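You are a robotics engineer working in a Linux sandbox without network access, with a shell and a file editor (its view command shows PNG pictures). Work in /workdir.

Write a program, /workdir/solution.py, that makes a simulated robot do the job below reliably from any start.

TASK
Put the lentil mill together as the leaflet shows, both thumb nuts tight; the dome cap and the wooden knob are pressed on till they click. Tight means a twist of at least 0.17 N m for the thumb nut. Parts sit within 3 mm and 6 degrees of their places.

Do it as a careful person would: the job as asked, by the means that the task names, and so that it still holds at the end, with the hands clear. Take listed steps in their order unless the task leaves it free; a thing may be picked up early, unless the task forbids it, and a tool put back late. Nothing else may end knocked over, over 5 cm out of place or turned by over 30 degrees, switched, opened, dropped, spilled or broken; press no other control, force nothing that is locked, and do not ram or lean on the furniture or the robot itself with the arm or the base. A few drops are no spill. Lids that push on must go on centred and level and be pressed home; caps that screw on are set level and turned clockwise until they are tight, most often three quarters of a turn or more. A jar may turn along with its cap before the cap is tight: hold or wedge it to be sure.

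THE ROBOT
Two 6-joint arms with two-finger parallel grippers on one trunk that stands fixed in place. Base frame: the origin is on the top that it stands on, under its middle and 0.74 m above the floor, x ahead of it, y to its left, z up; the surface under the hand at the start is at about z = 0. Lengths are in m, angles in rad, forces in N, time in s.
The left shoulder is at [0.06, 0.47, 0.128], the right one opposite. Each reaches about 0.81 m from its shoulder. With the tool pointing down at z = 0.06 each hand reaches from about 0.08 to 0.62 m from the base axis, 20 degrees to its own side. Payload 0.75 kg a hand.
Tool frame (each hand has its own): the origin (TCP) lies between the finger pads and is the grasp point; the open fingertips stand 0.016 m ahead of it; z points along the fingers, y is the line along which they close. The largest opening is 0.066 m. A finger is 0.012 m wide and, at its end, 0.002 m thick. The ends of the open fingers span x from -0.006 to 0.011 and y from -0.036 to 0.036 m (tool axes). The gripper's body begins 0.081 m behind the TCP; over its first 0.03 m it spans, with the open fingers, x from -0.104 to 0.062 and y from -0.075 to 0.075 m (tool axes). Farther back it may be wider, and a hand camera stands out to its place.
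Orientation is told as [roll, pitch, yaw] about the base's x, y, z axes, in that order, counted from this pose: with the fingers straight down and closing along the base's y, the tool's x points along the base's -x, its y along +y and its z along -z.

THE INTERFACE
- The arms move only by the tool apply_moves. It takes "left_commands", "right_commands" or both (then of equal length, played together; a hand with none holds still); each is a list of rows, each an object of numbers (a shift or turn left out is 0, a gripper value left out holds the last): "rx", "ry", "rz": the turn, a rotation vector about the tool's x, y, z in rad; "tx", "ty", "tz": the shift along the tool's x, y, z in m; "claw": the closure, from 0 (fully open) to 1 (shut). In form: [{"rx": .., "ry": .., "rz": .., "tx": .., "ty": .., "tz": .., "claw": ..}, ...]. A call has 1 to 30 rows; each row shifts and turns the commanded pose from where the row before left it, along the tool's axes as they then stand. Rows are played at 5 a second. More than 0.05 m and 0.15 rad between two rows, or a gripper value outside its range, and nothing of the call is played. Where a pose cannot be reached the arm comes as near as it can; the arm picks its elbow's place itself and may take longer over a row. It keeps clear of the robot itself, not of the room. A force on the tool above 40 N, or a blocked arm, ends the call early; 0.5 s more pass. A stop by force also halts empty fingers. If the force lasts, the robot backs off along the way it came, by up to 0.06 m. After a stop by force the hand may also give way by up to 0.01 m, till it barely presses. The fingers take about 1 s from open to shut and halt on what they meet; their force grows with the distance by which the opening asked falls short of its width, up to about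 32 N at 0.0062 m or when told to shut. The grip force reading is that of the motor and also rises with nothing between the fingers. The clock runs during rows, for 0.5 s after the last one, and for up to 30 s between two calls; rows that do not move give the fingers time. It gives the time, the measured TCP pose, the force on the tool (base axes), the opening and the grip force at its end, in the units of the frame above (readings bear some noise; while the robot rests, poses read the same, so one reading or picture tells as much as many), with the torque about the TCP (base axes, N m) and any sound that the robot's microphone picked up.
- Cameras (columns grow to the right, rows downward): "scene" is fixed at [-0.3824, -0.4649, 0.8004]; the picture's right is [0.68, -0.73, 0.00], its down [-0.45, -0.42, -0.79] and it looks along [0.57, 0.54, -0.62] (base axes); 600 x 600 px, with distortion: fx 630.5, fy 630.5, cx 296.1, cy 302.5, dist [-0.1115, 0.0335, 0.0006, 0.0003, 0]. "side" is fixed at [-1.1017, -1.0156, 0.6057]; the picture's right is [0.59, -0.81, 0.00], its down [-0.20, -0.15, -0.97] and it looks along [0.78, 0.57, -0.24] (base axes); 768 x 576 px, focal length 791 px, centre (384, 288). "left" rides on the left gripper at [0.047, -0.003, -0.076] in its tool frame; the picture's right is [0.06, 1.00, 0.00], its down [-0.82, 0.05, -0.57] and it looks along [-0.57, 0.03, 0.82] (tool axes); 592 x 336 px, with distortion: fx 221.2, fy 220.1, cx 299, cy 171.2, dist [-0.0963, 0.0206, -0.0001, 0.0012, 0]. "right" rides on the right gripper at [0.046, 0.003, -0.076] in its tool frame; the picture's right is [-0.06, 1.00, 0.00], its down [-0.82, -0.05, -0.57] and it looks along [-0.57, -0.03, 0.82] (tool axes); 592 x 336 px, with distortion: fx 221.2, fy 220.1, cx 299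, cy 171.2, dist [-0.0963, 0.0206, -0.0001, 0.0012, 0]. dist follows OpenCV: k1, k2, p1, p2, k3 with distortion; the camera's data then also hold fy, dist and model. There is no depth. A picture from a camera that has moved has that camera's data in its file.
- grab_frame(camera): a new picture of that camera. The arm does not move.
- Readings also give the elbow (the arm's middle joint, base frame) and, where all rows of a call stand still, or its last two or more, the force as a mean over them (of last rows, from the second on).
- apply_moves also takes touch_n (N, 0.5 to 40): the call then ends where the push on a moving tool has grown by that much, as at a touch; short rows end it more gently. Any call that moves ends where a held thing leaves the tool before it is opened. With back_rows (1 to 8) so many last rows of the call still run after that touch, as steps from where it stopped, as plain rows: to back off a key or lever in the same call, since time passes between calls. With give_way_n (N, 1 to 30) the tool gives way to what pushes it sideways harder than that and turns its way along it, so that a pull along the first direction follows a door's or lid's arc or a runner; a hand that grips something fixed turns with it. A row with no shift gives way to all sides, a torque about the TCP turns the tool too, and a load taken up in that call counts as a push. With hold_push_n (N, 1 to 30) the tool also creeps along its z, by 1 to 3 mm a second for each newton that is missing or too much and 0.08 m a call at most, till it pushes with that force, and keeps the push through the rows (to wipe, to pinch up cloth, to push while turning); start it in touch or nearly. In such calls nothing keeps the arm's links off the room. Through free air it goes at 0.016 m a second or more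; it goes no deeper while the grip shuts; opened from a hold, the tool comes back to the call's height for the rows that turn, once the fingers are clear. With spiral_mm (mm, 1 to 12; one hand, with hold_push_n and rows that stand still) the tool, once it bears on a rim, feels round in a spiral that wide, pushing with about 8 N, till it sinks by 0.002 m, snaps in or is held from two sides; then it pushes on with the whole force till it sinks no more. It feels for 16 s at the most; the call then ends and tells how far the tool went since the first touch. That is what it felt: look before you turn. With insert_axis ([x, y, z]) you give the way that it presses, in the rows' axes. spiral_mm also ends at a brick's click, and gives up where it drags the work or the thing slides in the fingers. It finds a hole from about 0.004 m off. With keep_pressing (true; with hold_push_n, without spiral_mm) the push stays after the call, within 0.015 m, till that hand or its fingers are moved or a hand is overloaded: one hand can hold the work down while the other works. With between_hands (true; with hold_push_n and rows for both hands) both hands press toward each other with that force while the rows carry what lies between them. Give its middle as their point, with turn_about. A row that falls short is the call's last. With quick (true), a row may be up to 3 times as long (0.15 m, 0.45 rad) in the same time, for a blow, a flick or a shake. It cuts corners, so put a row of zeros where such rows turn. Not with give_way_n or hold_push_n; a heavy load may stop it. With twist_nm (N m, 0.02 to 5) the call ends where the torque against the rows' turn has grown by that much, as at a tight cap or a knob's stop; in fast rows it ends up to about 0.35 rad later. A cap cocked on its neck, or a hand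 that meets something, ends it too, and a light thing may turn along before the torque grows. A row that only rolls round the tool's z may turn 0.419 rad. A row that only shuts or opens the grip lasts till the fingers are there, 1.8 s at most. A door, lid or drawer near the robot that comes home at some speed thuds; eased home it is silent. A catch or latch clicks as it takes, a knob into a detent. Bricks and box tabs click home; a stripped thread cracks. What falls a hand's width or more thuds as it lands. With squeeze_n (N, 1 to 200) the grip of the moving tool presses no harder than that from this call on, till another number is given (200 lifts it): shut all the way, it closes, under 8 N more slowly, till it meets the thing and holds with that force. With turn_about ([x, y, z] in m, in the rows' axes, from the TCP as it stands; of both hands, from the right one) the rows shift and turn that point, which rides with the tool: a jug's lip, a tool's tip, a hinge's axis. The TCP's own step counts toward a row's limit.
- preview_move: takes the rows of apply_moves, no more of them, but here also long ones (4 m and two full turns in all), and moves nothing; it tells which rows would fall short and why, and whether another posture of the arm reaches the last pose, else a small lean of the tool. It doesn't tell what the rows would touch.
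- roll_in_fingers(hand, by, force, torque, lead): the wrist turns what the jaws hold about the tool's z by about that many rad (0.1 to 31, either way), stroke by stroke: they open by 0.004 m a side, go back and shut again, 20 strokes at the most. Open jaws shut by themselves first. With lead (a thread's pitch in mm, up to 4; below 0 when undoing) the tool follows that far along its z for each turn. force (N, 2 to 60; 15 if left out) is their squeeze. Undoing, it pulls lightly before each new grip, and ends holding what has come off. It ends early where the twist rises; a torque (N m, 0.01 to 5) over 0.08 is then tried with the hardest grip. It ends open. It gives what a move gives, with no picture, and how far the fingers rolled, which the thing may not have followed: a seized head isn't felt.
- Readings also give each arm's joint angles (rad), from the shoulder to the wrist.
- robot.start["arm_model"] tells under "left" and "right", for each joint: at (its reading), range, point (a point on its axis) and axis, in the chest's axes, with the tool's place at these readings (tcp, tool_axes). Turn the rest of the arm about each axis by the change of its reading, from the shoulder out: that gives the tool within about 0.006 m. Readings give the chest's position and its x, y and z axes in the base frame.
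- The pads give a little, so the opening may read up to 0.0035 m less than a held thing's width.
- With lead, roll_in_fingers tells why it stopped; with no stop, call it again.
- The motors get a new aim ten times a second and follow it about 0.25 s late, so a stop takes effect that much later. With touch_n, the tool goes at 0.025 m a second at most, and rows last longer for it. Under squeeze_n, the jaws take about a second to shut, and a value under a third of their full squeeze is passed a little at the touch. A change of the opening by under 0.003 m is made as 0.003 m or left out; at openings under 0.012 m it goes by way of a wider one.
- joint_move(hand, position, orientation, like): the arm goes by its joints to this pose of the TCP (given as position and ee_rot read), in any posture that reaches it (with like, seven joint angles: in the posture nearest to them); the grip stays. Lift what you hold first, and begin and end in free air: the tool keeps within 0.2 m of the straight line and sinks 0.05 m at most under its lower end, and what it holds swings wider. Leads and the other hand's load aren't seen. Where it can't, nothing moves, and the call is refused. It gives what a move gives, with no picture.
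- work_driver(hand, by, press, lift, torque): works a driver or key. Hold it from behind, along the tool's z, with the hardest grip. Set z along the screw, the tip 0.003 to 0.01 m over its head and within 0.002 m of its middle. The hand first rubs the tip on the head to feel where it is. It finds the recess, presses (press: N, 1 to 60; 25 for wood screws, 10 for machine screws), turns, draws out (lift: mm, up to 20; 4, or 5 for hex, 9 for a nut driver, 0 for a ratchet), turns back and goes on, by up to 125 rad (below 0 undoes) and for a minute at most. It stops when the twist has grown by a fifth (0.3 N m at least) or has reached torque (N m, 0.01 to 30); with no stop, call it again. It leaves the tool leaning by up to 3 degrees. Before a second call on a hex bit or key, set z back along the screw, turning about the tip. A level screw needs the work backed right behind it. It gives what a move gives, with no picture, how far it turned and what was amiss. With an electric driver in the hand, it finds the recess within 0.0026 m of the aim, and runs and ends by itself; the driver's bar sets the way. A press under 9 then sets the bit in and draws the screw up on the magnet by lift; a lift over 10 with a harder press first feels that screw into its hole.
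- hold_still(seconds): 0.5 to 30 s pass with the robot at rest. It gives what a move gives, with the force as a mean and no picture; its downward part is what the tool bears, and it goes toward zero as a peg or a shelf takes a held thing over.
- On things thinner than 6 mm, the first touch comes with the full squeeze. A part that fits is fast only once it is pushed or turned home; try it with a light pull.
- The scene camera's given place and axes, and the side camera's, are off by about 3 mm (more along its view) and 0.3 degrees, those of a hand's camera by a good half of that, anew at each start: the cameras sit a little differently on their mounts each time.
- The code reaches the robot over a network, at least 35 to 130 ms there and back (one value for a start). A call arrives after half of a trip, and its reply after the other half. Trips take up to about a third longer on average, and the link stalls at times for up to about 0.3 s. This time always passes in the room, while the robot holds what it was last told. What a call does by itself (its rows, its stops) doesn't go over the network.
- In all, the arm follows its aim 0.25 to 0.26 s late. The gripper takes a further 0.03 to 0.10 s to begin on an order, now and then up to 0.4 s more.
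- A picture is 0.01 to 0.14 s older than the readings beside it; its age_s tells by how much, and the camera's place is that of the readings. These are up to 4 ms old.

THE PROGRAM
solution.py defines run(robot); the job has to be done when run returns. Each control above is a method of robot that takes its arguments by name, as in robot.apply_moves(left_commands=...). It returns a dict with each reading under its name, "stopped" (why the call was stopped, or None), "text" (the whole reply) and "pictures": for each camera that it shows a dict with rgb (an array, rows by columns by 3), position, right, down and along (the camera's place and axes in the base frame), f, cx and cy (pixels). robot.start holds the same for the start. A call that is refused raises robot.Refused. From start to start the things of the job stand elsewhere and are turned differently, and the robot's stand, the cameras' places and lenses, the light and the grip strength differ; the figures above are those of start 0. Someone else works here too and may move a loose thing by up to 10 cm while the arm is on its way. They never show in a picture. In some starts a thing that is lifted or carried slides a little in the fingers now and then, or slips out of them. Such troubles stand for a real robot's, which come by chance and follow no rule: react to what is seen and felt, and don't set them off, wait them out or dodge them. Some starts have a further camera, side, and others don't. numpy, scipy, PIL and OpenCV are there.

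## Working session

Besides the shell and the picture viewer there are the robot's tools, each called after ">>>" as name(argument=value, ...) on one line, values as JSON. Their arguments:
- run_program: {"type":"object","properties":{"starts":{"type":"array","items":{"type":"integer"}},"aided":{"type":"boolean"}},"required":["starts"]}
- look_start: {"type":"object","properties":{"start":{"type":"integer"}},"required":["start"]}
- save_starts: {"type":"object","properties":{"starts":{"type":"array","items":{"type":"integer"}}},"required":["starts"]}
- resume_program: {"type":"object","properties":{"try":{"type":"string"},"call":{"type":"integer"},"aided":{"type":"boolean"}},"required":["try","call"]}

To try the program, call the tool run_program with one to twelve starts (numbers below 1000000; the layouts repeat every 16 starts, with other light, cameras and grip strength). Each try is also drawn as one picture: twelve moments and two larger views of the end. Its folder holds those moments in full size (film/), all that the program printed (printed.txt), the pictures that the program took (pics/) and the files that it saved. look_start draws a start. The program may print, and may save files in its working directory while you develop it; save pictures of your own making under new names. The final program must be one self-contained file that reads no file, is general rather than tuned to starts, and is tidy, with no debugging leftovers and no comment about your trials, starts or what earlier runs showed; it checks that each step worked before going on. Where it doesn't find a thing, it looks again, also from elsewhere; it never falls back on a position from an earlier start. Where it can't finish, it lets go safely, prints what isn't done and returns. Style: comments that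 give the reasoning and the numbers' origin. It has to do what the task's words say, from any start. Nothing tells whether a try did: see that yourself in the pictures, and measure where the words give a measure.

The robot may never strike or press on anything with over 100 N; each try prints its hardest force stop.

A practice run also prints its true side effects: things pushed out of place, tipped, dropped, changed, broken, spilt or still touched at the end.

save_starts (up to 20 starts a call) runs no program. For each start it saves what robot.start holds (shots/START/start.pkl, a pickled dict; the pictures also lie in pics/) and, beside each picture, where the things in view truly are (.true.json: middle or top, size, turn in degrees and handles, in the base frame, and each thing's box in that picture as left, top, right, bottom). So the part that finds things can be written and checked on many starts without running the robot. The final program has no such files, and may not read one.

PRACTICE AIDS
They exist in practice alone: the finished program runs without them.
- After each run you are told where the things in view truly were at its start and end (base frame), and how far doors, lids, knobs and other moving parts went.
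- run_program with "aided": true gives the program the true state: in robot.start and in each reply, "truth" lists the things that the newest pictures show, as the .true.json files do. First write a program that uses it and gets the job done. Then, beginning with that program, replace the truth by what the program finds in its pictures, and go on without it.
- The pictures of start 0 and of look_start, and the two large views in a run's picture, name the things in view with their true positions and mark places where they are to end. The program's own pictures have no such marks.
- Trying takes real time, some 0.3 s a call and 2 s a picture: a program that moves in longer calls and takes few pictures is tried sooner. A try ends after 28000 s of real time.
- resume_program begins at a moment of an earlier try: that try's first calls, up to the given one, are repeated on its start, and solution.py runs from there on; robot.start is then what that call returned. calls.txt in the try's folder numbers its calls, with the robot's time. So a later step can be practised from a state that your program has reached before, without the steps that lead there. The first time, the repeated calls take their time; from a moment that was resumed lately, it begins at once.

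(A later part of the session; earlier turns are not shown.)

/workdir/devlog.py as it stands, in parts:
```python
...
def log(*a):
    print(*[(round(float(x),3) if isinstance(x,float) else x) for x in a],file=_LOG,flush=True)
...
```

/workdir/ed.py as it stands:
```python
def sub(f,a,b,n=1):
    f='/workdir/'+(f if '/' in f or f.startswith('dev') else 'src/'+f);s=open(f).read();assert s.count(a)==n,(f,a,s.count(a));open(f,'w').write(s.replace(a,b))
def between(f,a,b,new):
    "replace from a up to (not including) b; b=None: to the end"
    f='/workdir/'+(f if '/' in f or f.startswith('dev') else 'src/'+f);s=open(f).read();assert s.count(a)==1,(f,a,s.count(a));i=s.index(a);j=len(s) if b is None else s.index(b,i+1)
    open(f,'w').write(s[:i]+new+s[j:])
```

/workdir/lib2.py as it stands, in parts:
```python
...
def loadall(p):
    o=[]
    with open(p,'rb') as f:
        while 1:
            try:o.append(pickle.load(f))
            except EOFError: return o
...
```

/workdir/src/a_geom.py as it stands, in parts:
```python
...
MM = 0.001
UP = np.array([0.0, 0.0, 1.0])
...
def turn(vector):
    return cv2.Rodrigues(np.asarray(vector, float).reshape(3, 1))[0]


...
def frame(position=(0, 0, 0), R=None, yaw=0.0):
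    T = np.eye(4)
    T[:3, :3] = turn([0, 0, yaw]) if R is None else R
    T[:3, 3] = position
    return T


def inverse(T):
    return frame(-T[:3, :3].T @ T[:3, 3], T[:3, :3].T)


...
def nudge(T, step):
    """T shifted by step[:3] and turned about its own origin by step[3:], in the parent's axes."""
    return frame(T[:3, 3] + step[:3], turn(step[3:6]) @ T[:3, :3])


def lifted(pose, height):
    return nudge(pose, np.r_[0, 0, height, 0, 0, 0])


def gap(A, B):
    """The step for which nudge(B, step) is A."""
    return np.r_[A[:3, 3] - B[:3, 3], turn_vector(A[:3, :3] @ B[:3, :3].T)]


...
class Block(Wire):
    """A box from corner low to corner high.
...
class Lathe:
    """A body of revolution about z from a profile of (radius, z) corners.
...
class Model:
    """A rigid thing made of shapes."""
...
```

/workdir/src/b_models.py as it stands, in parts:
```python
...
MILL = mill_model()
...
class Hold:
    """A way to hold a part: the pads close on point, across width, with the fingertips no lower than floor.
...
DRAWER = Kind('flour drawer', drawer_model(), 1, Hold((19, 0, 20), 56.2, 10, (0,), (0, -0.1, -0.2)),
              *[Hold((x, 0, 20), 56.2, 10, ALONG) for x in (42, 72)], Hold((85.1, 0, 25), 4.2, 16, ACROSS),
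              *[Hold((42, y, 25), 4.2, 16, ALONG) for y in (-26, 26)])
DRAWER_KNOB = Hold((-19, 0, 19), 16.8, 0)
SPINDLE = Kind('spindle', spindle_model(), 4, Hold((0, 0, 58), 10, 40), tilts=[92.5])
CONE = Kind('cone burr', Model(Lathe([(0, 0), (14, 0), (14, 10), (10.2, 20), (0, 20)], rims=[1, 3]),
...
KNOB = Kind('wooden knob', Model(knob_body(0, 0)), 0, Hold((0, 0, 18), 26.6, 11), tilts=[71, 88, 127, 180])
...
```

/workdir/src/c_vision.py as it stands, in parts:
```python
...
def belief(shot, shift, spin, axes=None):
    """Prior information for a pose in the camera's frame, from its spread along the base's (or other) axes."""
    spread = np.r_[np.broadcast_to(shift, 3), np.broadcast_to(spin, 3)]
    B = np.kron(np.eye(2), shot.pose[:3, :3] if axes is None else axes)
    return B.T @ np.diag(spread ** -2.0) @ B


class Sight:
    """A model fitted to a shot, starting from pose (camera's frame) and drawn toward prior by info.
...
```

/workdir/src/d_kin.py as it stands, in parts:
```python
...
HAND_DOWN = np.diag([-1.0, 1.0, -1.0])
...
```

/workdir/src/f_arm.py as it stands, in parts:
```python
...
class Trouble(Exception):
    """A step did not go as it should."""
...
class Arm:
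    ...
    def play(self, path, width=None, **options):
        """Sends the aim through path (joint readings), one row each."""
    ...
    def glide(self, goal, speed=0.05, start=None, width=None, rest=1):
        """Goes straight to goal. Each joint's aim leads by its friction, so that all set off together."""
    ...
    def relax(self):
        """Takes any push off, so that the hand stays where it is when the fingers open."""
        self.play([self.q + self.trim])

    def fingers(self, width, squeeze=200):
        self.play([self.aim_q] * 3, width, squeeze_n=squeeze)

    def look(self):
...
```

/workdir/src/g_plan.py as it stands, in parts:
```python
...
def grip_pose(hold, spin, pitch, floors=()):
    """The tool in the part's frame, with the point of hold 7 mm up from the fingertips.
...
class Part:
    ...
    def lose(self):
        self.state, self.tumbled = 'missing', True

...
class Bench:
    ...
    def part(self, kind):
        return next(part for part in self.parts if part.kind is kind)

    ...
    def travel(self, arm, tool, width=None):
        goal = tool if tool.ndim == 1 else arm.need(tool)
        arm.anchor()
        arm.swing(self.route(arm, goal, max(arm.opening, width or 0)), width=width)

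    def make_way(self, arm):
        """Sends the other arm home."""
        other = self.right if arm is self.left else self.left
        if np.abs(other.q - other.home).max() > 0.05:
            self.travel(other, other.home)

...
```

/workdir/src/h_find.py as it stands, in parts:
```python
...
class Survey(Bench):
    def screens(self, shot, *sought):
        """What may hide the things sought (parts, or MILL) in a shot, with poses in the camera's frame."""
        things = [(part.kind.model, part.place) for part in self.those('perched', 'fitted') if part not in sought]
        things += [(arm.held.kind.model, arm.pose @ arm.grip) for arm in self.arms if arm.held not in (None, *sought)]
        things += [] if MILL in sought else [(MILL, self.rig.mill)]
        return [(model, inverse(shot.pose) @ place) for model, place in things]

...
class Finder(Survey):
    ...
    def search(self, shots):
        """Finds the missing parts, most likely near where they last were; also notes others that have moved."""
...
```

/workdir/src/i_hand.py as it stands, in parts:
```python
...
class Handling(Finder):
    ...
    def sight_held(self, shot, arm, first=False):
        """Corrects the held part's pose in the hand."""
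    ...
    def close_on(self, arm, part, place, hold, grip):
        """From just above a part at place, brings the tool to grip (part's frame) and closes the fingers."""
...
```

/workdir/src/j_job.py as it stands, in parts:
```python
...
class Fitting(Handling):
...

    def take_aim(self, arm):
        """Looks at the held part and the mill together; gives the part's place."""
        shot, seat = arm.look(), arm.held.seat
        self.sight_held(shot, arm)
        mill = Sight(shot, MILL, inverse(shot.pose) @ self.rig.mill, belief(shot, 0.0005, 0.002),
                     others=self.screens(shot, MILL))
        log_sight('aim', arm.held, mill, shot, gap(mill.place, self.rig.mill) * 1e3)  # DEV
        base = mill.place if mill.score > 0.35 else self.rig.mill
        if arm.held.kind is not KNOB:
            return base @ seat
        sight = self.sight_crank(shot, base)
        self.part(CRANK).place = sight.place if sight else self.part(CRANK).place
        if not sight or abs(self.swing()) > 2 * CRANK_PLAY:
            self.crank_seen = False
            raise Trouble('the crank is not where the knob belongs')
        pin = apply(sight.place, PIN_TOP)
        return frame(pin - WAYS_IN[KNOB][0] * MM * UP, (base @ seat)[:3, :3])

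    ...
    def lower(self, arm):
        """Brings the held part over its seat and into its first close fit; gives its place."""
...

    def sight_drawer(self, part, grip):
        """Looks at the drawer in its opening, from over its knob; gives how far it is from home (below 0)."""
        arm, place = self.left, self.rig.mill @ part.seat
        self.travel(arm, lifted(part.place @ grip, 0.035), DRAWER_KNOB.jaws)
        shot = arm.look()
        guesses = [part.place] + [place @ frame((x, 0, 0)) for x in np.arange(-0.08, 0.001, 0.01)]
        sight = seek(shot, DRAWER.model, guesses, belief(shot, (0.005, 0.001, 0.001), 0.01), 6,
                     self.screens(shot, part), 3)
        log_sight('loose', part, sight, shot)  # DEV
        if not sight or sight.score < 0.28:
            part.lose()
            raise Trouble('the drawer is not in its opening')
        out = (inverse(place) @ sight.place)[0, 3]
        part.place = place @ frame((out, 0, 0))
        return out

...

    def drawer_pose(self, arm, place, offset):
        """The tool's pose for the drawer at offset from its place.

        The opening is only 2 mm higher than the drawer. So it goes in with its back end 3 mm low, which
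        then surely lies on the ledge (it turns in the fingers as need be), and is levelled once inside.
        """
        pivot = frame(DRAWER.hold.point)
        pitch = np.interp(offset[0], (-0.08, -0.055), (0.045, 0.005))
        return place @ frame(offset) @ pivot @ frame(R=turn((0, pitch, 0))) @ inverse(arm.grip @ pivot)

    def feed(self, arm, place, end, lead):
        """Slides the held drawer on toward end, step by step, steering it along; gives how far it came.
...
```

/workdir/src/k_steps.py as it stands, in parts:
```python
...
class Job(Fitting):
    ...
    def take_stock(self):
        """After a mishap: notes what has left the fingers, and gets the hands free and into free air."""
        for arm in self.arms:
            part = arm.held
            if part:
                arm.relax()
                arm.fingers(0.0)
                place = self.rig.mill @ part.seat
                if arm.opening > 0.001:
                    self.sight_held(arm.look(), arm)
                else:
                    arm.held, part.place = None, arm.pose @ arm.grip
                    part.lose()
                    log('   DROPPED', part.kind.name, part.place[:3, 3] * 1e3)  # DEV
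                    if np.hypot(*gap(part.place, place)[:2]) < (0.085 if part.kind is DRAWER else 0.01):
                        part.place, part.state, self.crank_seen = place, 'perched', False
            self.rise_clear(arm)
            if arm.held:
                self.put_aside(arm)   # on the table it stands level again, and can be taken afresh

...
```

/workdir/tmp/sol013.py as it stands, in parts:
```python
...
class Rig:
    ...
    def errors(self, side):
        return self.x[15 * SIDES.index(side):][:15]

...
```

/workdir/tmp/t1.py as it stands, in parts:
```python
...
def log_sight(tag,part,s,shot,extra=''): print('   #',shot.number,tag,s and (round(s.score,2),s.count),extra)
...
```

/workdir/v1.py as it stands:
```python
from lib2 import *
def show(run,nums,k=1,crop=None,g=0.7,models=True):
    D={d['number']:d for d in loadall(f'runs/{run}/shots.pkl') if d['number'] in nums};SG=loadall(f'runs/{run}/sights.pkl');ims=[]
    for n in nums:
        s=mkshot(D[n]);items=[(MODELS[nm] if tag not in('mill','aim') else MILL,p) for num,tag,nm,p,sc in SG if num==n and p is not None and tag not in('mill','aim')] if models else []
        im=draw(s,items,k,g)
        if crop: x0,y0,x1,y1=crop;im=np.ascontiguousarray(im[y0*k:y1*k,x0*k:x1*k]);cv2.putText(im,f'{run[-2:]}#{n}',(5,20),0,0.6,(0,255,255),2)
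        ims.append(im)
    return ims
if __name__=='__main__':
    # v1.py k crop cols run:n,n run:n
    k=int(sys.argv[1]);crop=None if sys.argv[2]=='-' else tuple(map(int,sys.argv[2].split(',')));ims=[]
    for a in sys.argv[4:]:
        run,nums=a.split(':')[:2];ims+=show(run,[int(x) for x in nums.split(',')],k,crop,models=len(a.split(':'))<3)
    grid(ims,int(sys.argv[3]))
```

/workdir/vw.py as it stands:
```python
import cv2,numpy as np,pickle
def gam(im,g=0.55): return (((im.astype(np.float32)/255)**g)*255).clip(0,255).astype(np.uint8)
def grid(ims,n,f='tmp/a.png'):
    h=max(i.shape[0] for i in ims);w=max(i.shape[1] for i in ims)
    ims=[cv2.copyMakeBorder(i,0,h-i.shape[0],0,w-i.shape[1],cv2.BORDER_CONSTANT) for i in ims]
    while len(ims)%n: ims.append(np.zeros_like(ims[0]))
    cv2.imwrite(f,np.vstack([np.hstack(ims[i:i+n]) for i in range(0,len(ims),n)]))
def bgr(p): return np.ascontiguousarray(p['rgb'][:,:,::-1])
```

```bash
cd /workdir; export PYTHONPATH=/workdir:$PYTHONPATH OPENBLAS_NUM_THREADS=1; cat ed.py; cp -r src old/src_027; cat > tmp/e.py <<'E'
from ed import *
sub('src/b_models.py',"""DRAWER_KNOB = Hold((-19, 0, 19), 16.8, 0)
""","""DRAWER_KNOB = Hold((-19, 0, 18.5), 16.8, 0)
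# All that shows of the drawer once it is in, as seen from over its knob: edges that are rounded seem to lie lower.
DRAWER_FRONT = Model(Block((-6.3, -32.7, 0.5), (0, 32.7, 35.4), 1.2),
                     Lathe([(4.5, 6.3), (4.5, 15.1), (8.4, 15.1), (8.4, 20.3), (2.5, 23.5), (0, 23.5)], rims=[2, 4],
                           pitch=1.2, place=frame((0, 0, 18.3 * MM), turn((0, -np.pi / 2, 0)))))
""")
between('src/j_job.py','    def take_aim(self, arm):','        if arm.held.kind is not KNOB:','''    def mill_in(self, shot):
        """The mill's pose as this shot has it: what is seen beside it is then free of the arm's errors."""
        mill = Sight(shot, MILL, inverse(shot.pose) @ self.rig.mill, belief(shot, 0.0005, 0.002),
                     others=self.screens(shot, MILL))
        log_sight('aim', None, mill, shot, gap(mill.place, self.rig.mill) * 1e3)  # DEV
        return mill.place if mill.score > 0.35 else self.rig.mill

    def take_aim(self, arm):
        """Looks at the held part and the mill together; gives the part's place."""
        shot, seat = arm.look(), arm.held.seat
        self.sight_held(shot, arm)
        base = self.mill_in(shot)
''')
between('src/j_job.py','    def sight_drawer(self, part, grip):','    def drawer_pose(','''    def sight_drawer(self, part):
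        """Looks at the drawer in its opening, from over its knob; gives how far it is from home (below 0)."""
        arm, place = self.left, self.rig.mill @ part.seat
        out = min(0.0, (inverse(place) @ part.place)[0, 3])
        self.travel(arm, place @ frame((out - 0.019, 0, 0.063), HAND_DOWN), DRAWER_KNOB.jaws)
        shot = arm.look()
        place, edge = self.mill_in(shot) @ part.seat, frame((-0.0095, 0, 0))
        # From 41 mm out it tips over the plinth's edge, till its back end has used up the opening's 2.3 mm of play.
        guesses = [place @ edge @ frame(R=turn((0, -tilt, 0))) @ inverse(edge) @ frame((x, 0, 0))
                   for x in np.arange(-0.076, 0.001, 0.002) for tilt in (0, 0.0023 / (0.0965 + x) * (x < -0.037))]
        info, others = belief(shot, (0.001, 0.001, 0.0004), (0.004, 0.004, 0.01)), self.screens(shot, part)
        sight = max((Sight(shot, DRAWER_FRONT, inverse(shot.pose) @ guess, info, others=others, reaches=(3, 2))
                     for guess in guesses), key=Sight.evidence)
        log_sight('loose', part, sight, shot)  # DEV
        if sight.score < 0.35:
            part.lose()
            raise Trouble('the drawer is not in its opening')
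        part.place = sight.place
        return (inverse(place) @ sight.place)[0, 3]

    def push_drawer(self, part):
        """One look at the drawer in its opening; unless it is home, it is taken by its knob and slid on."""
        arm, place = self.left, self.rig.mill @ part.seat
        self.make_way(arm)
        out = self.sight_drawer(part)
        log('   home', out * 1e3)  # DEV
        if out > -0.002:   # the sight is good to 0.7 mm
            part.state, part.place = 'fitted', place
            return
        grip = grip_pose(DRAWER_KNOB, 0.0, -0.3)   # upright, the fingers would meet the mill's front
        arm.glide(lifted(part.place @ grip, 0.03), rest=0)
        self.close_on(arm, part, part.place, DRAWER_KNOB, grip)
        try:
            self.feed(arm, place, 0.0, (0.0, 0.001))
        finally:
            arm.relax()
            arm.fingers(0.027)
            arm.held, part.state, part.place = None, 'perched', arm.pose @ arm.grip
            arm.glide(nudge(arm.pose, np.r_[-0.008 * place[:3, 0] + 0.04 * UP, 0, 0, 0]))

''')
sub('src/k_steps.py',"""                    if np.hypot(*gap(part.place, place)[:2]) < (0.085 if part.kind is DRAWER else 0.01):
                        part.place, part.state, self.crank_seen = place, 'perched', False
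""","""                    if np.hypot(*gap(part.place, place)[:2]) < (0.08 if part.kind is DRAWER else 0.01):
                        part.place = part.place if part.kind is DRAWER else place
                        part.state, self.crank_seen = 'perched', False
""")
E
python3 tmp/e.py; sed -n '/STEP mill crank/,$p' runs/027_start63/dev.txt | cut -c1-240 | head -70
```

```text
def sub(f,a,b,n=1):
    f='/workdir/'+(f if '/' in f or f.startswith('dev') else 'src/'+f);s=open(f).read();assert s.count(a)==n,(f,a,s.count(a));open(f,'w').write(s.replace(a,b))
def between(f,a,b,new):
    "replace from a up to (not including) b; b=None: to the end"
    f='/workdir/'+(f if '/' in f or f.startswith('dev') else 'src/'+f);s=open(f).read();assert s.count(a)==1,(f,a,s.count(a));i=s.index(a);j=len(s) if b is None else s.index(b,i+1)
    open(f,'w').write(s[:i]+new+s[j:])
STEP mill crank loose 1 1069.6
  shift mill crank right 0 0.387 [184.4  47. ]
   #90 loose 0.53 227 [ 404.2 -198.4    1.6] -143  T[376, -219, 13] -143 0
   #91 loose 0.51 237 [ 404.2 -198.4    1.9] -143  T[376, -219, 13] -143 0
   arrive [-0.1  1.2  1.3] [ 4.7 -1.6 -0.3]
   opening 10.9 11.0 33.0
   SLID 0.295
   #92 held 0.53 156 [ 404.4 -198.5    1.9] -144 [ 0.7  1.  -0.2  0.2  3.4  8.5] T[376, -219, 13] -143 0
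   #93 held 0.59 158 [188.6  46.7  30.7] -60 [ 0.   0.1  0.1 -0.1  0.3 -2.5] T[200, 18, 43] -60 1
   set down [-0.4  0.5  0.1  3.7  3.2  1.7]
   CHECK mill crank loose 552
ROUND mill crank loose 2 1098.7
  plan mill crank 0.027 [array([  0. , -60.1]), array([  0. , -90.4])]
   #94 loose 0.59 242 [186.7  46.5   0.9] -60  T[198, 19, 13] -59 0
   arrive [0.5 0.3 0.9] [-2.7 -1.8  1.8]
   opening 10.9 11.0 32.7
   #95 held 0.53 217 [186.4  46.4   1.1] -60 [-0.4  0.9 -0.2  0.8  0.   7.8] T[198, 19, 13] -60 0
   CHECK mill crank held 561
ROUND mill crank held 3 1117.5
   !! stopped in row 5 (left hand): the held thing left the tool; the commanded pose is now the measured one
TROUBLE stopped in row 5 (left hand): the held thing left the tool; the commanded pose is now the measured one ['advance:2632', 'lower:2141', 'travel:1386', 'swing:1072', 'play:1039']
ROUND mill crank held 4 1120.6
   DROPPED mill crank [276.2  75.8 148.8]
   search 0 ['mill crank'] []
   tour left [200.  60.] 19.993 20.887
   search 1 ['mill crank'] []
   tour left [200. 120.] 5.889 14.842
   search 2 [] [('mill crank', 40, 69, -97)]
   search 3 ['mill crank'] []
   tour left [260.   0.] 2.728 11.792
   search 4 ['mill crank'] []
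   tour left [260. 180.] 1.537 10.131
   search 5 ['mill crank'] []
   tour left [320. 360.] 0.947 9.129
   search 6 ['mill crank'] []
   tour left [200. 120.] 0.736 8.279
   search 7 ['mill crank'] []
   tour right [ 260. -240.] 0.664 7.295
   search 8 ['mill crank'] []
   tour right [ 380. -120.] 0.749 6.49
   search 9 ['mill crank'] []
   tour right [ 200. -120.] 0.499 5.931
   search 10 ['mill crank'] []
   tour left [440. 120.] 0.438 5.284
   search 11 ['mill crank'] []
   tour left [440. 420.] 0.558 4.685
   search 12 ['mill crank'] []
   tour left [260. 420.] 0.469 4.149
   search 13 ['mill crank'] []
   tour left [260. 240.] 0.34 3.788
   search 14 ['mill crank'] []
   tour right [ 500. -180.] 0.281 3.372
   search 15 ['mill crank'] []
   tour right [ 140. -240.] 0.281 3.043
   search 16 ['mill crank'] []
   tour right [ 380. -300.] 0.239 2.786
   search 17 ['mill crank'] []
   tour right [200.   0.] 0.241 2.526
   search 18 ['mill crank'] []
   tour left [500. 420.] 0.181 2.259
   search 19 ['mill crank'] []
   tour left [200. 480.] 0.236 1.998
   search 20 [] [('mill crank', 42, 48, -1)]
   search 21 ['mill crank'] []
   tour left [200. 180.] 0.155 1.83
   search 22 ['mill crank'] []
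   tour left [380. 180.] 0.151 1.672
   search 23 ['mill crank'] []
   tour left [200.  60.] 0.1 1.567
   search 24 ['mill crank'] []
```

```bash
cd /workdir; export PYTHONPATH=/workdir:$PYTHONPATH OPENBLAS_NUM_THREADS=1; sed -n '/DROPPED mill crank/,$p' runs/027_start63/dev.txt | grep -v -E "tour|\['mill crank'\] \[\]" | cut -c1-260 | head -50; sed -n '140,430p' src/h_find.py
```

```text
   DROPPED mill crank [276.2  75.8 148.8]
   search 2 [] [('mill crank', 40, 69, -97)]
   search 20 [] [('mill crank', 42, 48, -1)]
   search 29 [] [('mill crank', 43, 30, -50)]
   CHECK mill crank loose 669
ROUND mill crank loose 5 1424.9
  shift mill crank left 3 7.377 [121.9  65.6]
   #126 loose 0.55 305 [501.7 200.9  17.2] 90  T[263, 67, 13] -95 53
   #127 loose 0.61 330 [501.6 202.8  16.1] 87  T[263, 67, 13] -95 53
   arrive [ 0.5 -0.1  1.2] [-3.  -3.1  1.2]
   opening 0.0 6.8 25.1
TROUBLE the fingers did not close on the mill crank ['advance:2641', 'fetch:2555', 'shift:2511', 'take:2042', 'grasp:2022', 'close_on:2016']
ROUND mill crank missing 6 1456.9
   search 1 [] [('mill crank', 45, 6, -31)]
   search 2 [] [('mill crank', 61, 83, -43)]
   search 3 [] []
found 3 crank(509,95)0.59/1.6^124 cap(547,-189)0.70/0.4 knob(313,-146)0.70/0.4
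   CHECK mill crank loose 687
ROUND mill crank loose 7 1477.2
  shift mill crank right 3 7.287 [154.6 118.3]
   #131 loose 0.53 304 [508.1 109.3  17.9] -84  T[263, 67, 13] -95 53
   CHECK mill crank loose 692
ROUND mill crank loose 8 1507.6
  shift mill crank right 3 10.801 [119.  164.6]
   #132 loose 0.34 302 [502.7 121.4  17.8] -86  T[263, 67, 13] -95 53
TROUBLE the mill crank is not where it was ['advance:2641', 'fetch:2555', 'shift:2511', 'take:2034']
ROUND mill crank missing 9 1519.8
   search 3 [] [('mill crank', 62, 25, -20)]
   search 4 [] [('mill crank', 47, 50, -33)]
   search 5 [] [('mill crank', 57, 123, -45)]
   search 6 [] []
found 6 crank(519,-48)0.49/1.7^117 cap(547,-189)0.70/0.4 knob(313,-146)0.70/0.4
   CHECK mill crank loose 718
ROUND mill crank loose 10 1569.1
TROUBLE no grip suits the mill crank ['advance:2641', 'fetch:2557', 'free:2537']
ROUND mill crank loose 11 1569.1
TROUBLE no grip suits the mill crank ['advance:2641', 'fetch:2557', 'free:2537']
ROUND mill crank loose 12 1569.1
TROUBLE no grip suits the mill crank ['advance:2641', 'fetch:2557', 'free:2537']
ROUND mill crank loose 13 1569.1
TROUBLE no grip suits the mill crank ['advance:2641', 'fetch:2557', 'free:2537']
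ROUND mill crank loose 14 1569.1
TROUBLE no grip suits the mill crank ['advance:2641', 'fetch:2557', 'free:2537']
ROUND mill crank loose 15 1569.1
TROUBLE no grip suits the mill crank ['advance:2641', 'fetch:2557', 'free:2537']
ROUND mill crank loose 16 1569.1
TROUBLE no grip suits the mill crank ['advance:2641', 'fetch:2557', 'free:2537']
ROUND mill crank loose 17 1569.1
TROUBLE no grip suits the mill crank ['advance:2641', 'fetch:2557', 'free:2537']
ROUND mill crank loose 18 1569.1
    def outlooks(self, cells):
        """The poses from which a hand can look down on the table, and how sharply each shows each cell."""
        poses = []
        for arm in self.arms:
            for at in lattice((0.08, 0.5), (-0.36, 0.6), SURVEY_HEIGHT, 0.06):
                for yaw in np.arange(8) * np.pi / 4:
                    tool = frame(at, hand_axes(yaw))
                    q = arm.rough(tool)
                    if q is not None and abs(q[5]) < 2.6:
                        poses.append((arm, tool, q, self.sharpness(arm.blank, tool @ self.rig.mount(arm.side), cells)))
        return poses

    def tour(self, weights_of, shots=()):
        """Yields shots of the table, each from where it shows most of what has not been seen well.

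        weights_of tells for cells how likely the things sought lie there.
        """
        cells = self.table()
        weights, poses, last = weights_of(cells), self.outlooks(cells), self.left

        def worth(sharpness):
            """The chance that a part is made out: none at 0.5 px per mm, most often at 0.9."""
            return np.interp(sharpness, (0.5, 0.9), (0, 0.85))

        for shot in shots:
            weights = weights * (1 - worth(self.sharpness(shot, shot.pose, cells)))
        while poses:
            clutter = self.clutter()
            gains = [weights @ worth(sharp) / (1 + 0.1 * np.abs(q - arm.q).max() + 0.4 * (arm is not last))
                     for arm, _, q, sharp in poses]
            for index in np.argsort(gains)[::-1]:
                arm, tool, q, sharp = poses[index]
                if self.strain(arm, tool, FULL_OPENING, clutter, 0.0) < 0.5:
                    break
            else:
                return
            del poses[index]
            shot = self.look_from(arm, tool)
            if shot is not None:
                weights, last = weights * (1 - worth(sharp)), arm
                log('   tour', arm.side, tool[:2, 3] * 1e3, gains[index], weights.sum())  # DEV
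                yield shot


def rings(z, *radii):
    shape = Lathe([(radius, z) for radius in radii], pitch=1)
    return shape.points, shape.tangents


def level_edges(kind, z, middle):
    """The edges of a part at height z, about the point middle on its x axis."""
    points, tangents = kind.model.edges(9 * UP)
    level = (np.abs(points[:, 2] - z * MM) < 0.2 * MM) & (np.hypot(*tangents.T[:2]) > 0.9)
    return points[level] - (middle * MM, 0, 0), tangents[level]


def half_turn(count):
    return np.arange(count) * np.pi / count


def standing(kind, yaws=(0.0,), middle=0.0, height=0.0):
    return [frame(height * MM * UP, yaw=yaw) @ frame((-middle * MM, 0, 0)) for yaw in yaws]


# The outline by which a part shows from above, the yaws at which to try it, and the poses that it may stand for.
Sign = namedtuple('Sign', 'kind outline yaws poses')
SIGNS = [Sign(DRAWER, level_edges(DRAWER, 31.8, 41), half_turn(36), standing(DRAWER, ALONG, 41)),
         Sign(CRANK, level_edges(CRANK, 11.5, 32), half_turn(36), standing(CRANK, ALONG, 32)),
         Sign(SPINDLE, rings(BLOCK_TOP, 27), [0], standing(SPINDLE, half_turn(4) / 2, height=BLOCK_TOP)),
         Sign(CONE, rings(20, 10.2, 5.6), [0], standing(CONE, half_turn(6) / 2)),
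         Sign(RING, rings(19.9, 23.9, 18.9), [0], standing(RING, half_turn(12))),
         Sign(HOPPER, rings(36, 36.1, 33.9, 9.6, 5.4), [0], standing(HOPPER, half_turn(36))),
         Sign(NUT, rings(15, 11.7, 3.1), [0], standing(NUT)),
         Sign(COLLAR, rings(9.8, 10.55, 5.15), [0], standing(COLLAR)),
         Sign(CAP, rings(7, 8.5), [0], standing(CAP)),
         Sign(KNOB, rings(21, 13.4), [0], standing(KNOB))]
LARGE = (DRAWER, SPINDLE, RING, HOPPER, CRANK)   # their details may pass for the small round parts


def shown_edges(kind, rest, eye):
    """The edge points and tangents that show from eye, of a part that lies at rest."""
    eye = apply(inverse(rest), eye)
    points, tangents = kind.model.edges(eye)
    keep = tangents.any(1) & ~kind.model.hides(points, eye)
    return apply(rest, points[keep]), tangents[keep] @ rest[:3, :3].T


def fallen_sign(kind, rest):
    """The sign of a part that lies at rest: all that shows of it from straight above."""
    points, tangents = shown_edges(kind, rest, 9 * UP)
    level = np.hypot(*tangents.T[:2]) > 0.5
    outline = points[level], unit(tangents[level] * (1, 1, 0))
    if abs(rest[2, 2]) > 0.99:
        return Sign(kind, outline, [0], [frame(yaw=yaw) @ rest for yaw in half_turn(12 if kind.fold else 1)])
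    return Sign(kind, outline, 2 * half_turn(72 if kind in (SPINDLE, CRANK) else 18),
                [frame(yaw=yaw) @ rest for yaw in (0, np.pi)])


FALLEN_SIGNS = [fallen_sign(sign.kind, rest) for sign in SIGNS for rest in sign.kind.rests[1:]]
# Dropped straight, the spindle stays standing on its journal.
FALLEN_SIGNS.append(Sign(SPINDLE, [edges[::2] for edges in shown_edges(SPINDLE, SPINDLE.rests[0], (-0.12, 0, 0.226))],
                         None, standing(SPINDLE, half_turn(4) / 2, height=12)))


def in_block(kind, place):
    return kind is SPINDLE and stands(place) and kind.foot(place) > 0.0025


def footprint(cloud):
    """Points that fill what a part covers of the table."""
    middle = cloud[:, :2].mean(0)
    return np.vstack([middle + share * (cloud[:, :2] - middle) for share in (1, 0.8, 0.6, 0.4, 0.2)])


def shows_hole(shot, pose):
    """Whether the middle of the cap's underside is darker than the face around it; on the dome it is brighter."""
    middle, face = (shot.sample(shot.project(apply(pose, rings(0, r)[0]))[None]).mean() for r in (1.2, 5.8))
    return middle < 0.9 * face


class Lead:
    """A place where a part of some kind may lie. Each shot that shows it votes: a weight, a score, a count of edges."""

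    def __init__(self, kind, place, sign=None, spot=None, peak=0.0):
        self.kind, self.place, self.sign, self.spot, self.peak = kind, place, sign, spot, peak
        self.votes = {}

    @property
    def middle(self):
        return apply(self.place, self.kind.cloud.mean(0))

    @property
    def weight(self):
        return sum(weight for weight, _, _ in self.votes.values())

    @property
    def score(self):
        return sum(weight * score for weight, score, _ in self.votes.values()) / (self.weight + 1e-9)

    @property
    def evidence(self):
        """A wrong rest may score as well as the right one, but it accounts for fewer edges."""
        return sum(weight * (score - 0.25) * count for weight, score, count in self.votes.values())

    def looks(self, targets):
        """How many of the close looks were at this place."""
        return sum(np.linalg.norm(target - self.middle) < 0.025 for target in targets)

    def outdone(self, leads):
        return self.sign and any(other.kind is self.kind and np.linalg.norm(other.middle - self.middle) < 0.015
                                 and other.evidence > self.evidence for other in leads)


class Finder(Survey):

    def put(self, part, place):
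        part.place, part.state = place, 'loose'
        part.tumbled |= not stands(place)
        if in_block(part.kind, place):
            self.block = place

    def sight_on_table(self, shot, kind, guesses, spread, reach):
        """Fits a part that lies on the table, within reach px of one of guesses."""
        model = SPINDLE_IN_BLOCK if in_block(kind, guesses[0]) else kind.model
        # How a fallen part lies is known only roughly, and the height of its origin changes with that.
        tilt, height = (0.004, 0.0012) if abs(guesses[0][2, 2]) > 0.99 else (0.04, 0.0015)
        sight = seek(shot.by_tint() if kind is CAP else shot, model, guesses,
                     belief(shot, (spread, spread, height), (tilt, tilt, 0.2)), reach, self.screens(shot), min(4, len(guesses)))
        if sight and kind is CAP and guesses[0][2, 2] < -0.9 and not shows_hole(shot, sight.pose):
            sight.score /= 2
        return sight

    def blockers(self):
        """Clouds of the things that hide the table."""
        clouds = [np.vstack([apply(self.rig.mill, MILL_CLOUD)] + [p.cloud for p in self.those('perched', 'fitted')]), POST]
        clouds += [arm.chain.shoulder * (1, 1, 0) + lattice((-0.1, 0.1), (-0.1, 0.1), (0, 0.07), 0.2) for arm in self.arms]
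        if self.leaflet is not None:
            clouds.append(apply(self.leaflet, np.vstack([LEAFLET_CLOUD, LEAFLET_CLOUD * (1, 1, 0)])))
        return clouds

    def collect(self, shot, leads, kinds, fallen, known):
        """Adds a lead for each outline of one of kinds that stands out in a shot; those in fallen may lie anyhow."""
        y = self.rig.mill[1, 3]
        area = (0.0, y - 0.43), (0.64, y + WALL_Y)
        views = [TopView(picture, area, self.blockers()) for picture in (shot, shot.by_tint())]
        # Wood grain scores up to 0.3 on a long outline, and 0.44 on a small ring.
        tries = [(sign, views[sign.kind is CAP], 0.32 if sign.kind in (DRAWER, CRANK) else 0.42) for sign in SIGNS
                 if sign.kind in kinds]
        for kind in fallen:
            # A fallen part's outline changes with the line of sight: it only stands out with the known parts blanked.
            view = TopView(shot.by_tint() if kind is CAP else shot, area, self.blockers() + known)
            tries += [(sign, view, 0.2) for sign in FALLEN_SIGNS if sign.kind is kind]
        for sign, view, least in tries:
            peaks = view.leaning_peaks(*sign.outline, 4) if sign.yaws is None else view.peaks(*sign.outline, sign.yaws, 3)
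            for peak, *spot, yaw in peaks:
                spot = np.r_[spot, 0]
                rivals = [lead.peak for lead in leads if lead.sign is sign and np.linalg.norm(lead.spot - spot) < 0.006]
                if peak > max([least] + rivals):
                    guesses = [frame(spot, yaw=yaw) @ pose for pose in sign.poses]
                    sight = self.sight_on_table(shot, sign.kind, guesses, 0.004, 4)
                    if sight and sight.score > 0.3:
                        leads.append(Lead(sign.kind, sign.kind.grounded(sight.place, guesses[0]), sign, spot, peak))

    def rate(self, lead, shots):
        """Lets the shots vote, each by its sharpness there and by the share of the part that it shows."""
        for shot in shots:
            if shot not in lead.votes:
                sharp = self.sharpness(shot, shot.pose, lead.middle[None] * (1, 1, 0.5))[0]
                sight = sharp > 0.55 and self.sight_on_table(shot, lead.kind, [lead.place], 0.004, 3)
                lead.votes[shot] = ((sharp - 0.5) * sight.share, sight.score, sight.count) if sight else (0.0, 0.0, 0)
                if sight and sight.score > 0.4 and lead.votes[shot] == max(lead.votes.values()):
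                    lead.place = lead.kind.grounded(sight.place, lead.place)

    def choose(self, leads, parts, targets):
        """Gives each of parts the best lead of its kind that lies clear of better ones; returns those leads."""
        chosen, taken = [], [np.ones((1, 2))]
        if self.block is not None and self.part(SPINDLE) not in parts:
            taken.append(footprint(apply(self.block, BLOCK_CLOUD)))
        for part in parts:
            part.state = 'missing'
        leads = [lead for lead in leads if lead.score > (0.4 if lead.kind in LARGE or lead.looks(targets) else 0.33)]
        for lead in sorted(leads, key=lambda lead: -lead.score - 0.3 * (lead.kind in LARGE)):
            part = next((part for part in parts if part.kind is lead.kind and part.state == 'missing'), None)
            cloud = apply(lead.place, lead.kind.cloud)
            overlap = np.mean(cKDTree(np.vstack(taken)).query(footprint(cloud))[0] < 0.002)
            if part and overlap < 0.2 and not lead.outdone(leads):
                self.put(part, lead.place)
                chosen.append(lead)
                taken.append(footprint(apply(self.block, BLOCK_CLOUD) if in_block(lead.kind, lead.place) else cloud))
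        return chosen

    def close_look(self, target, earlier):
        """A shot of target from near, by whichever hand can get there, or None; each time from another side."""
        for pitch in (-0.4, 0.0):
            for arm in sorted(self.arms, key=lambda arm: np.linalg.norm(arm.chain.shoulder - target)):
                x, y, _ = target - arm.chain.shoulder
                for yaw in np.arctan2(y, x) + 1.9 * earlier + np.array([0, 0.5, -0.5, 1.1, -1.1, 2.4, -2.4]):
                    shot = self.view(arm, target, yaw, pitch, 0.15)
                    if shot is not None:
                        return shot
        return None

    def search(self, shots):
        """Finds the missing parts, most likely near where they last were; also notes others that have moved."""
        parts, shots, targets = self.those('missing', 'loose'), list(shots), []
        kinds, known = {part.kind for part in parts}, [part.cloud for part in self.those('loose')]
        fallen = {part.kind for part in self.those('missing') if part.tumbled}
        lasts = [part.place[:2, 3] for part in self.those('missing') if part.place is not None]
        leads = [Lead(part.kind, part.place) for part in self.those('loose')]
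        for lead in leads:
            lead.votes[None] = (0.4, 0.7, 0)   # as from one good shot
        for shot in shots:
            self.collect(shot, leads, kinds, fallen, known)

        def weights_of(cells):
            nearness = [np.exp(-(np.linalg.norm(cells[:, :2] - last, axis=1) / 0.09) ** 2) for last in lasts]
            return sum(nearness, np.full(len(cells), 0.01))

        def doubtful(lead):
            needed = 2 if lead.sign and lead.kind in fallen else lead.score < 0.5 or lead.weight < 0.3
            return lead.looks(targets) < needed

        tour = self.tour(weights_of, tuple(shots))
        for _ in range(SEARCH_SHOTS):
            for lead in leads:
                self.rate(lead, shots)
            chosen = self.choose(leads, parts, targets)
            doubts = [lead for lead in chosen if doubtful(lead)]
            log('   search', len(shots), [p.kind.name for p in self.those('missing')], [(d.kind.name, int(d.score * 100), int(d.weight * 100), int(d.place[2, 2] * 100)) for d in doubts])  # DEV
            if len(chosen) < len(parts):
                shot = next(tour, None)
            elif doubts:
                shot = self.close_look(doubts[0].middle, doubts[0].looks(targets))
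                targets.append(doubts[0].middle)
            else:
                log_found(chosen, shots)  # DEV
                return
            if shot is not None:
                keep(shot, 'tour')  # DEV
                shots.append(shot)
                self.collect(shot, leads, kinds, fallen, known)
        for part in self.those('missing'):
            part.lose()
        if self.those('missing'):
            raise NotFound('the %s is not to be found' % self.those('missing')[0].kind.name)
```

```bash
cd /workdir; export PYTHONPATH=/workdir:$PYTHONPATH OPENBLAS_NUM_THREADS=1; python3 v1.py 1 - 3 027_start63:96,97,98,99,100,101,126,131,132:x
```

```text
(no output)
```

View /workdir/tmp/a.png

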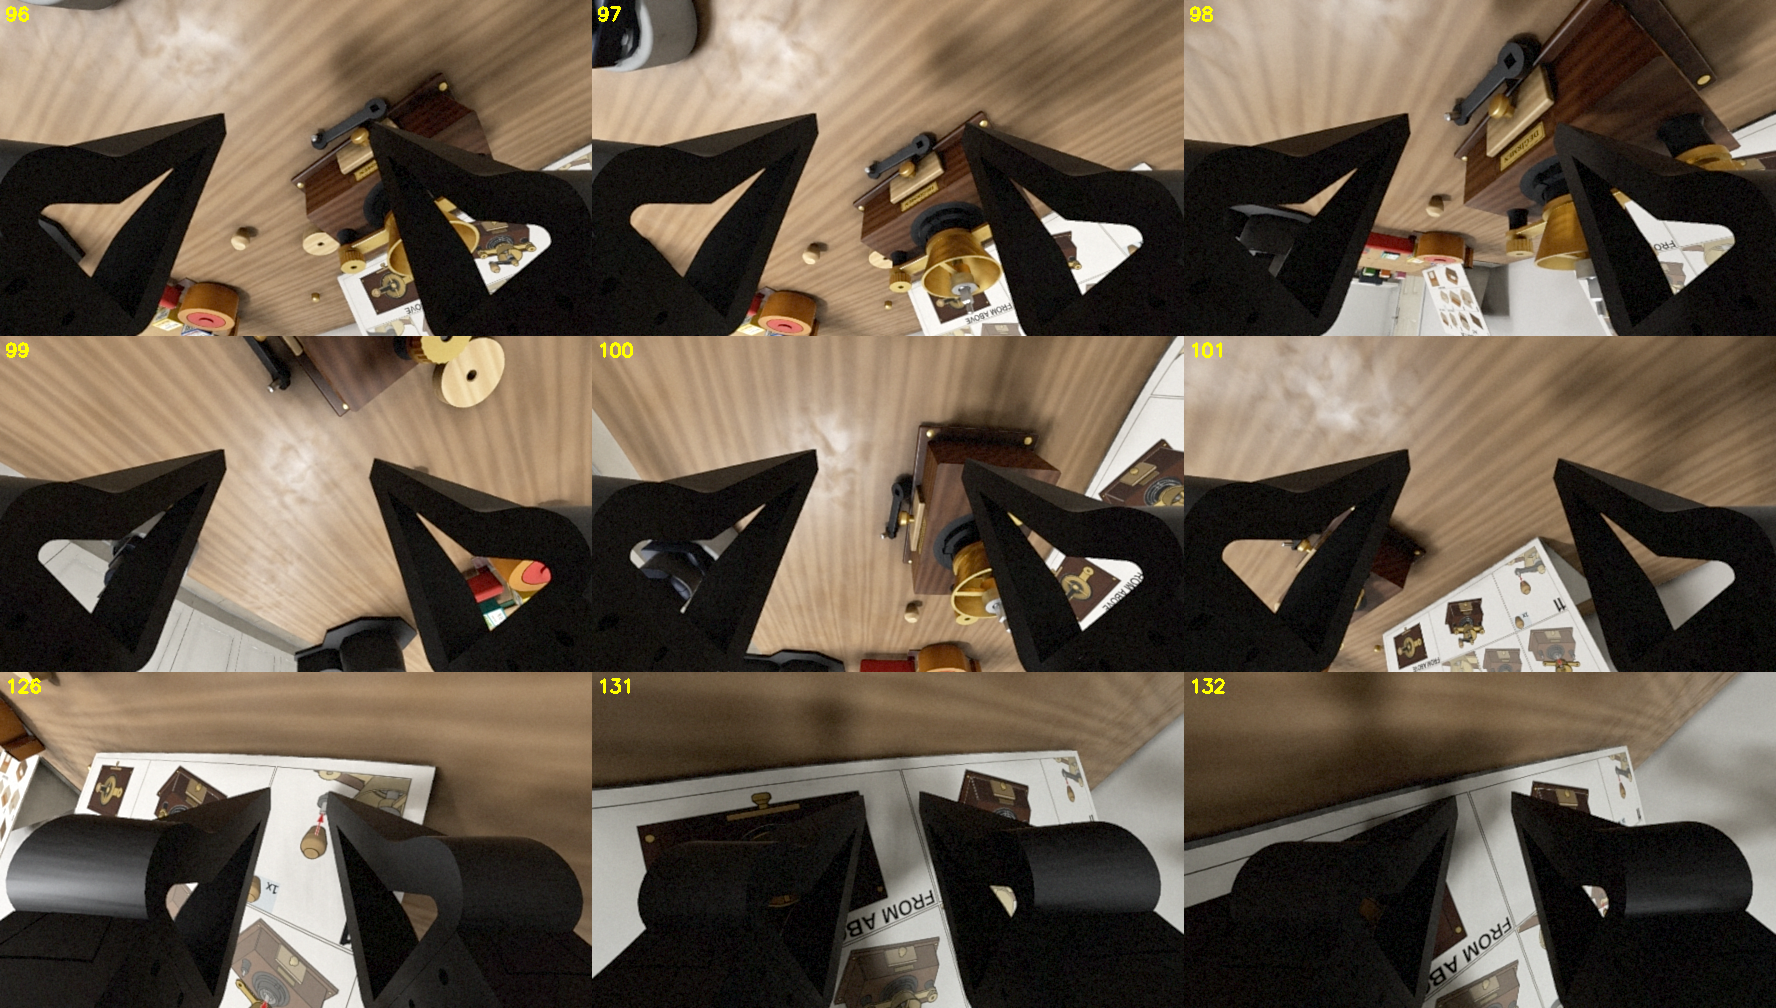

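```bash
cd /workdir; export PYTHONPATH=/workdir:$PYTHONPATH OPENBLAS_NUM_THREADS=1; cat > dr.py <<'E'
import glob,re,sys
from lib2 import loadall
import numpy as np
for f in sorted(glob.glob(sys.argv[1]+'/dev.txt')):
    L=open(f).read().split('\n');run=f.split('/')[1]
    for i,l in enumerate(L):
        if 'DROPPED' in l:
            name=re.search(r'DROPPED (.*?) \[',l).group(1)
            nums=[int(m) for x in L[:i] for m in re.findall(r'#(\d+)',x)];n0=max(nums)
            at=np.array([float(x) for x in l.split('[')[1].strip(']').split()])/1e3
            t=None
            for d in loadall(f'runs/{run}/shots.pkl'):
                if d['number']>n0 and d['truth']:
                    c=[x for x in d['truth'] if x['name']==name and not(name=='thumb nut' and x['centre'][2]>0.09 and x['tilt']<3)]
                    if c: t=min(c,key=lambda x:np.linalg.norm(np.array(x['centre'][:2])-at[:2]));break
            tr=[x for x in L[max(0,i-4):i] if 'TROUBLE' in x]
            print(run,name,np.round(at*1e3),'->',t and ([round(c*1e3) for c in t['centre']],t['tilt']),re.findall(r"'(\w+):",tr[-1])[1:3] if tr else '')
E
python3 dr.py 'runs/0[12]*'; ls runs | wc -l
```

```text
021_start24 thumb nut [411. 158. 136.] -> ([457, 148, 8], 180) ['lower', 'travel']
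023_start47 mill crank [ 408. -196.  202.] -> ([384, -204, 13], 0) ['fetch', 'shift']
023_start54 cone burr [ 294. -205.   32.] -> ([289, -207, 10], 0) ['fetch', 'shift']
023_start54 thumb nut [205.  10.  28.] -> ([203, 10, 8], 0) ['fetch', 'take']
027_start58 mill crank [ 208. -181.   34.] -> ([192, -161, 13], 0) ['fetch', 'shift']
027_start63 mill crank [276.  76. 149.] -> ([263, 67, 13], 53) ['lower', 'travel']
027_start67 flour drawer [233. 206. 143.] -> ([223, 235, 19], 0) ['slide_in', 'travel']
027_start67 cone burr [193.  59.  30.] -> ([200, 55, 10], 0) ['fetch', 'take']
95
```

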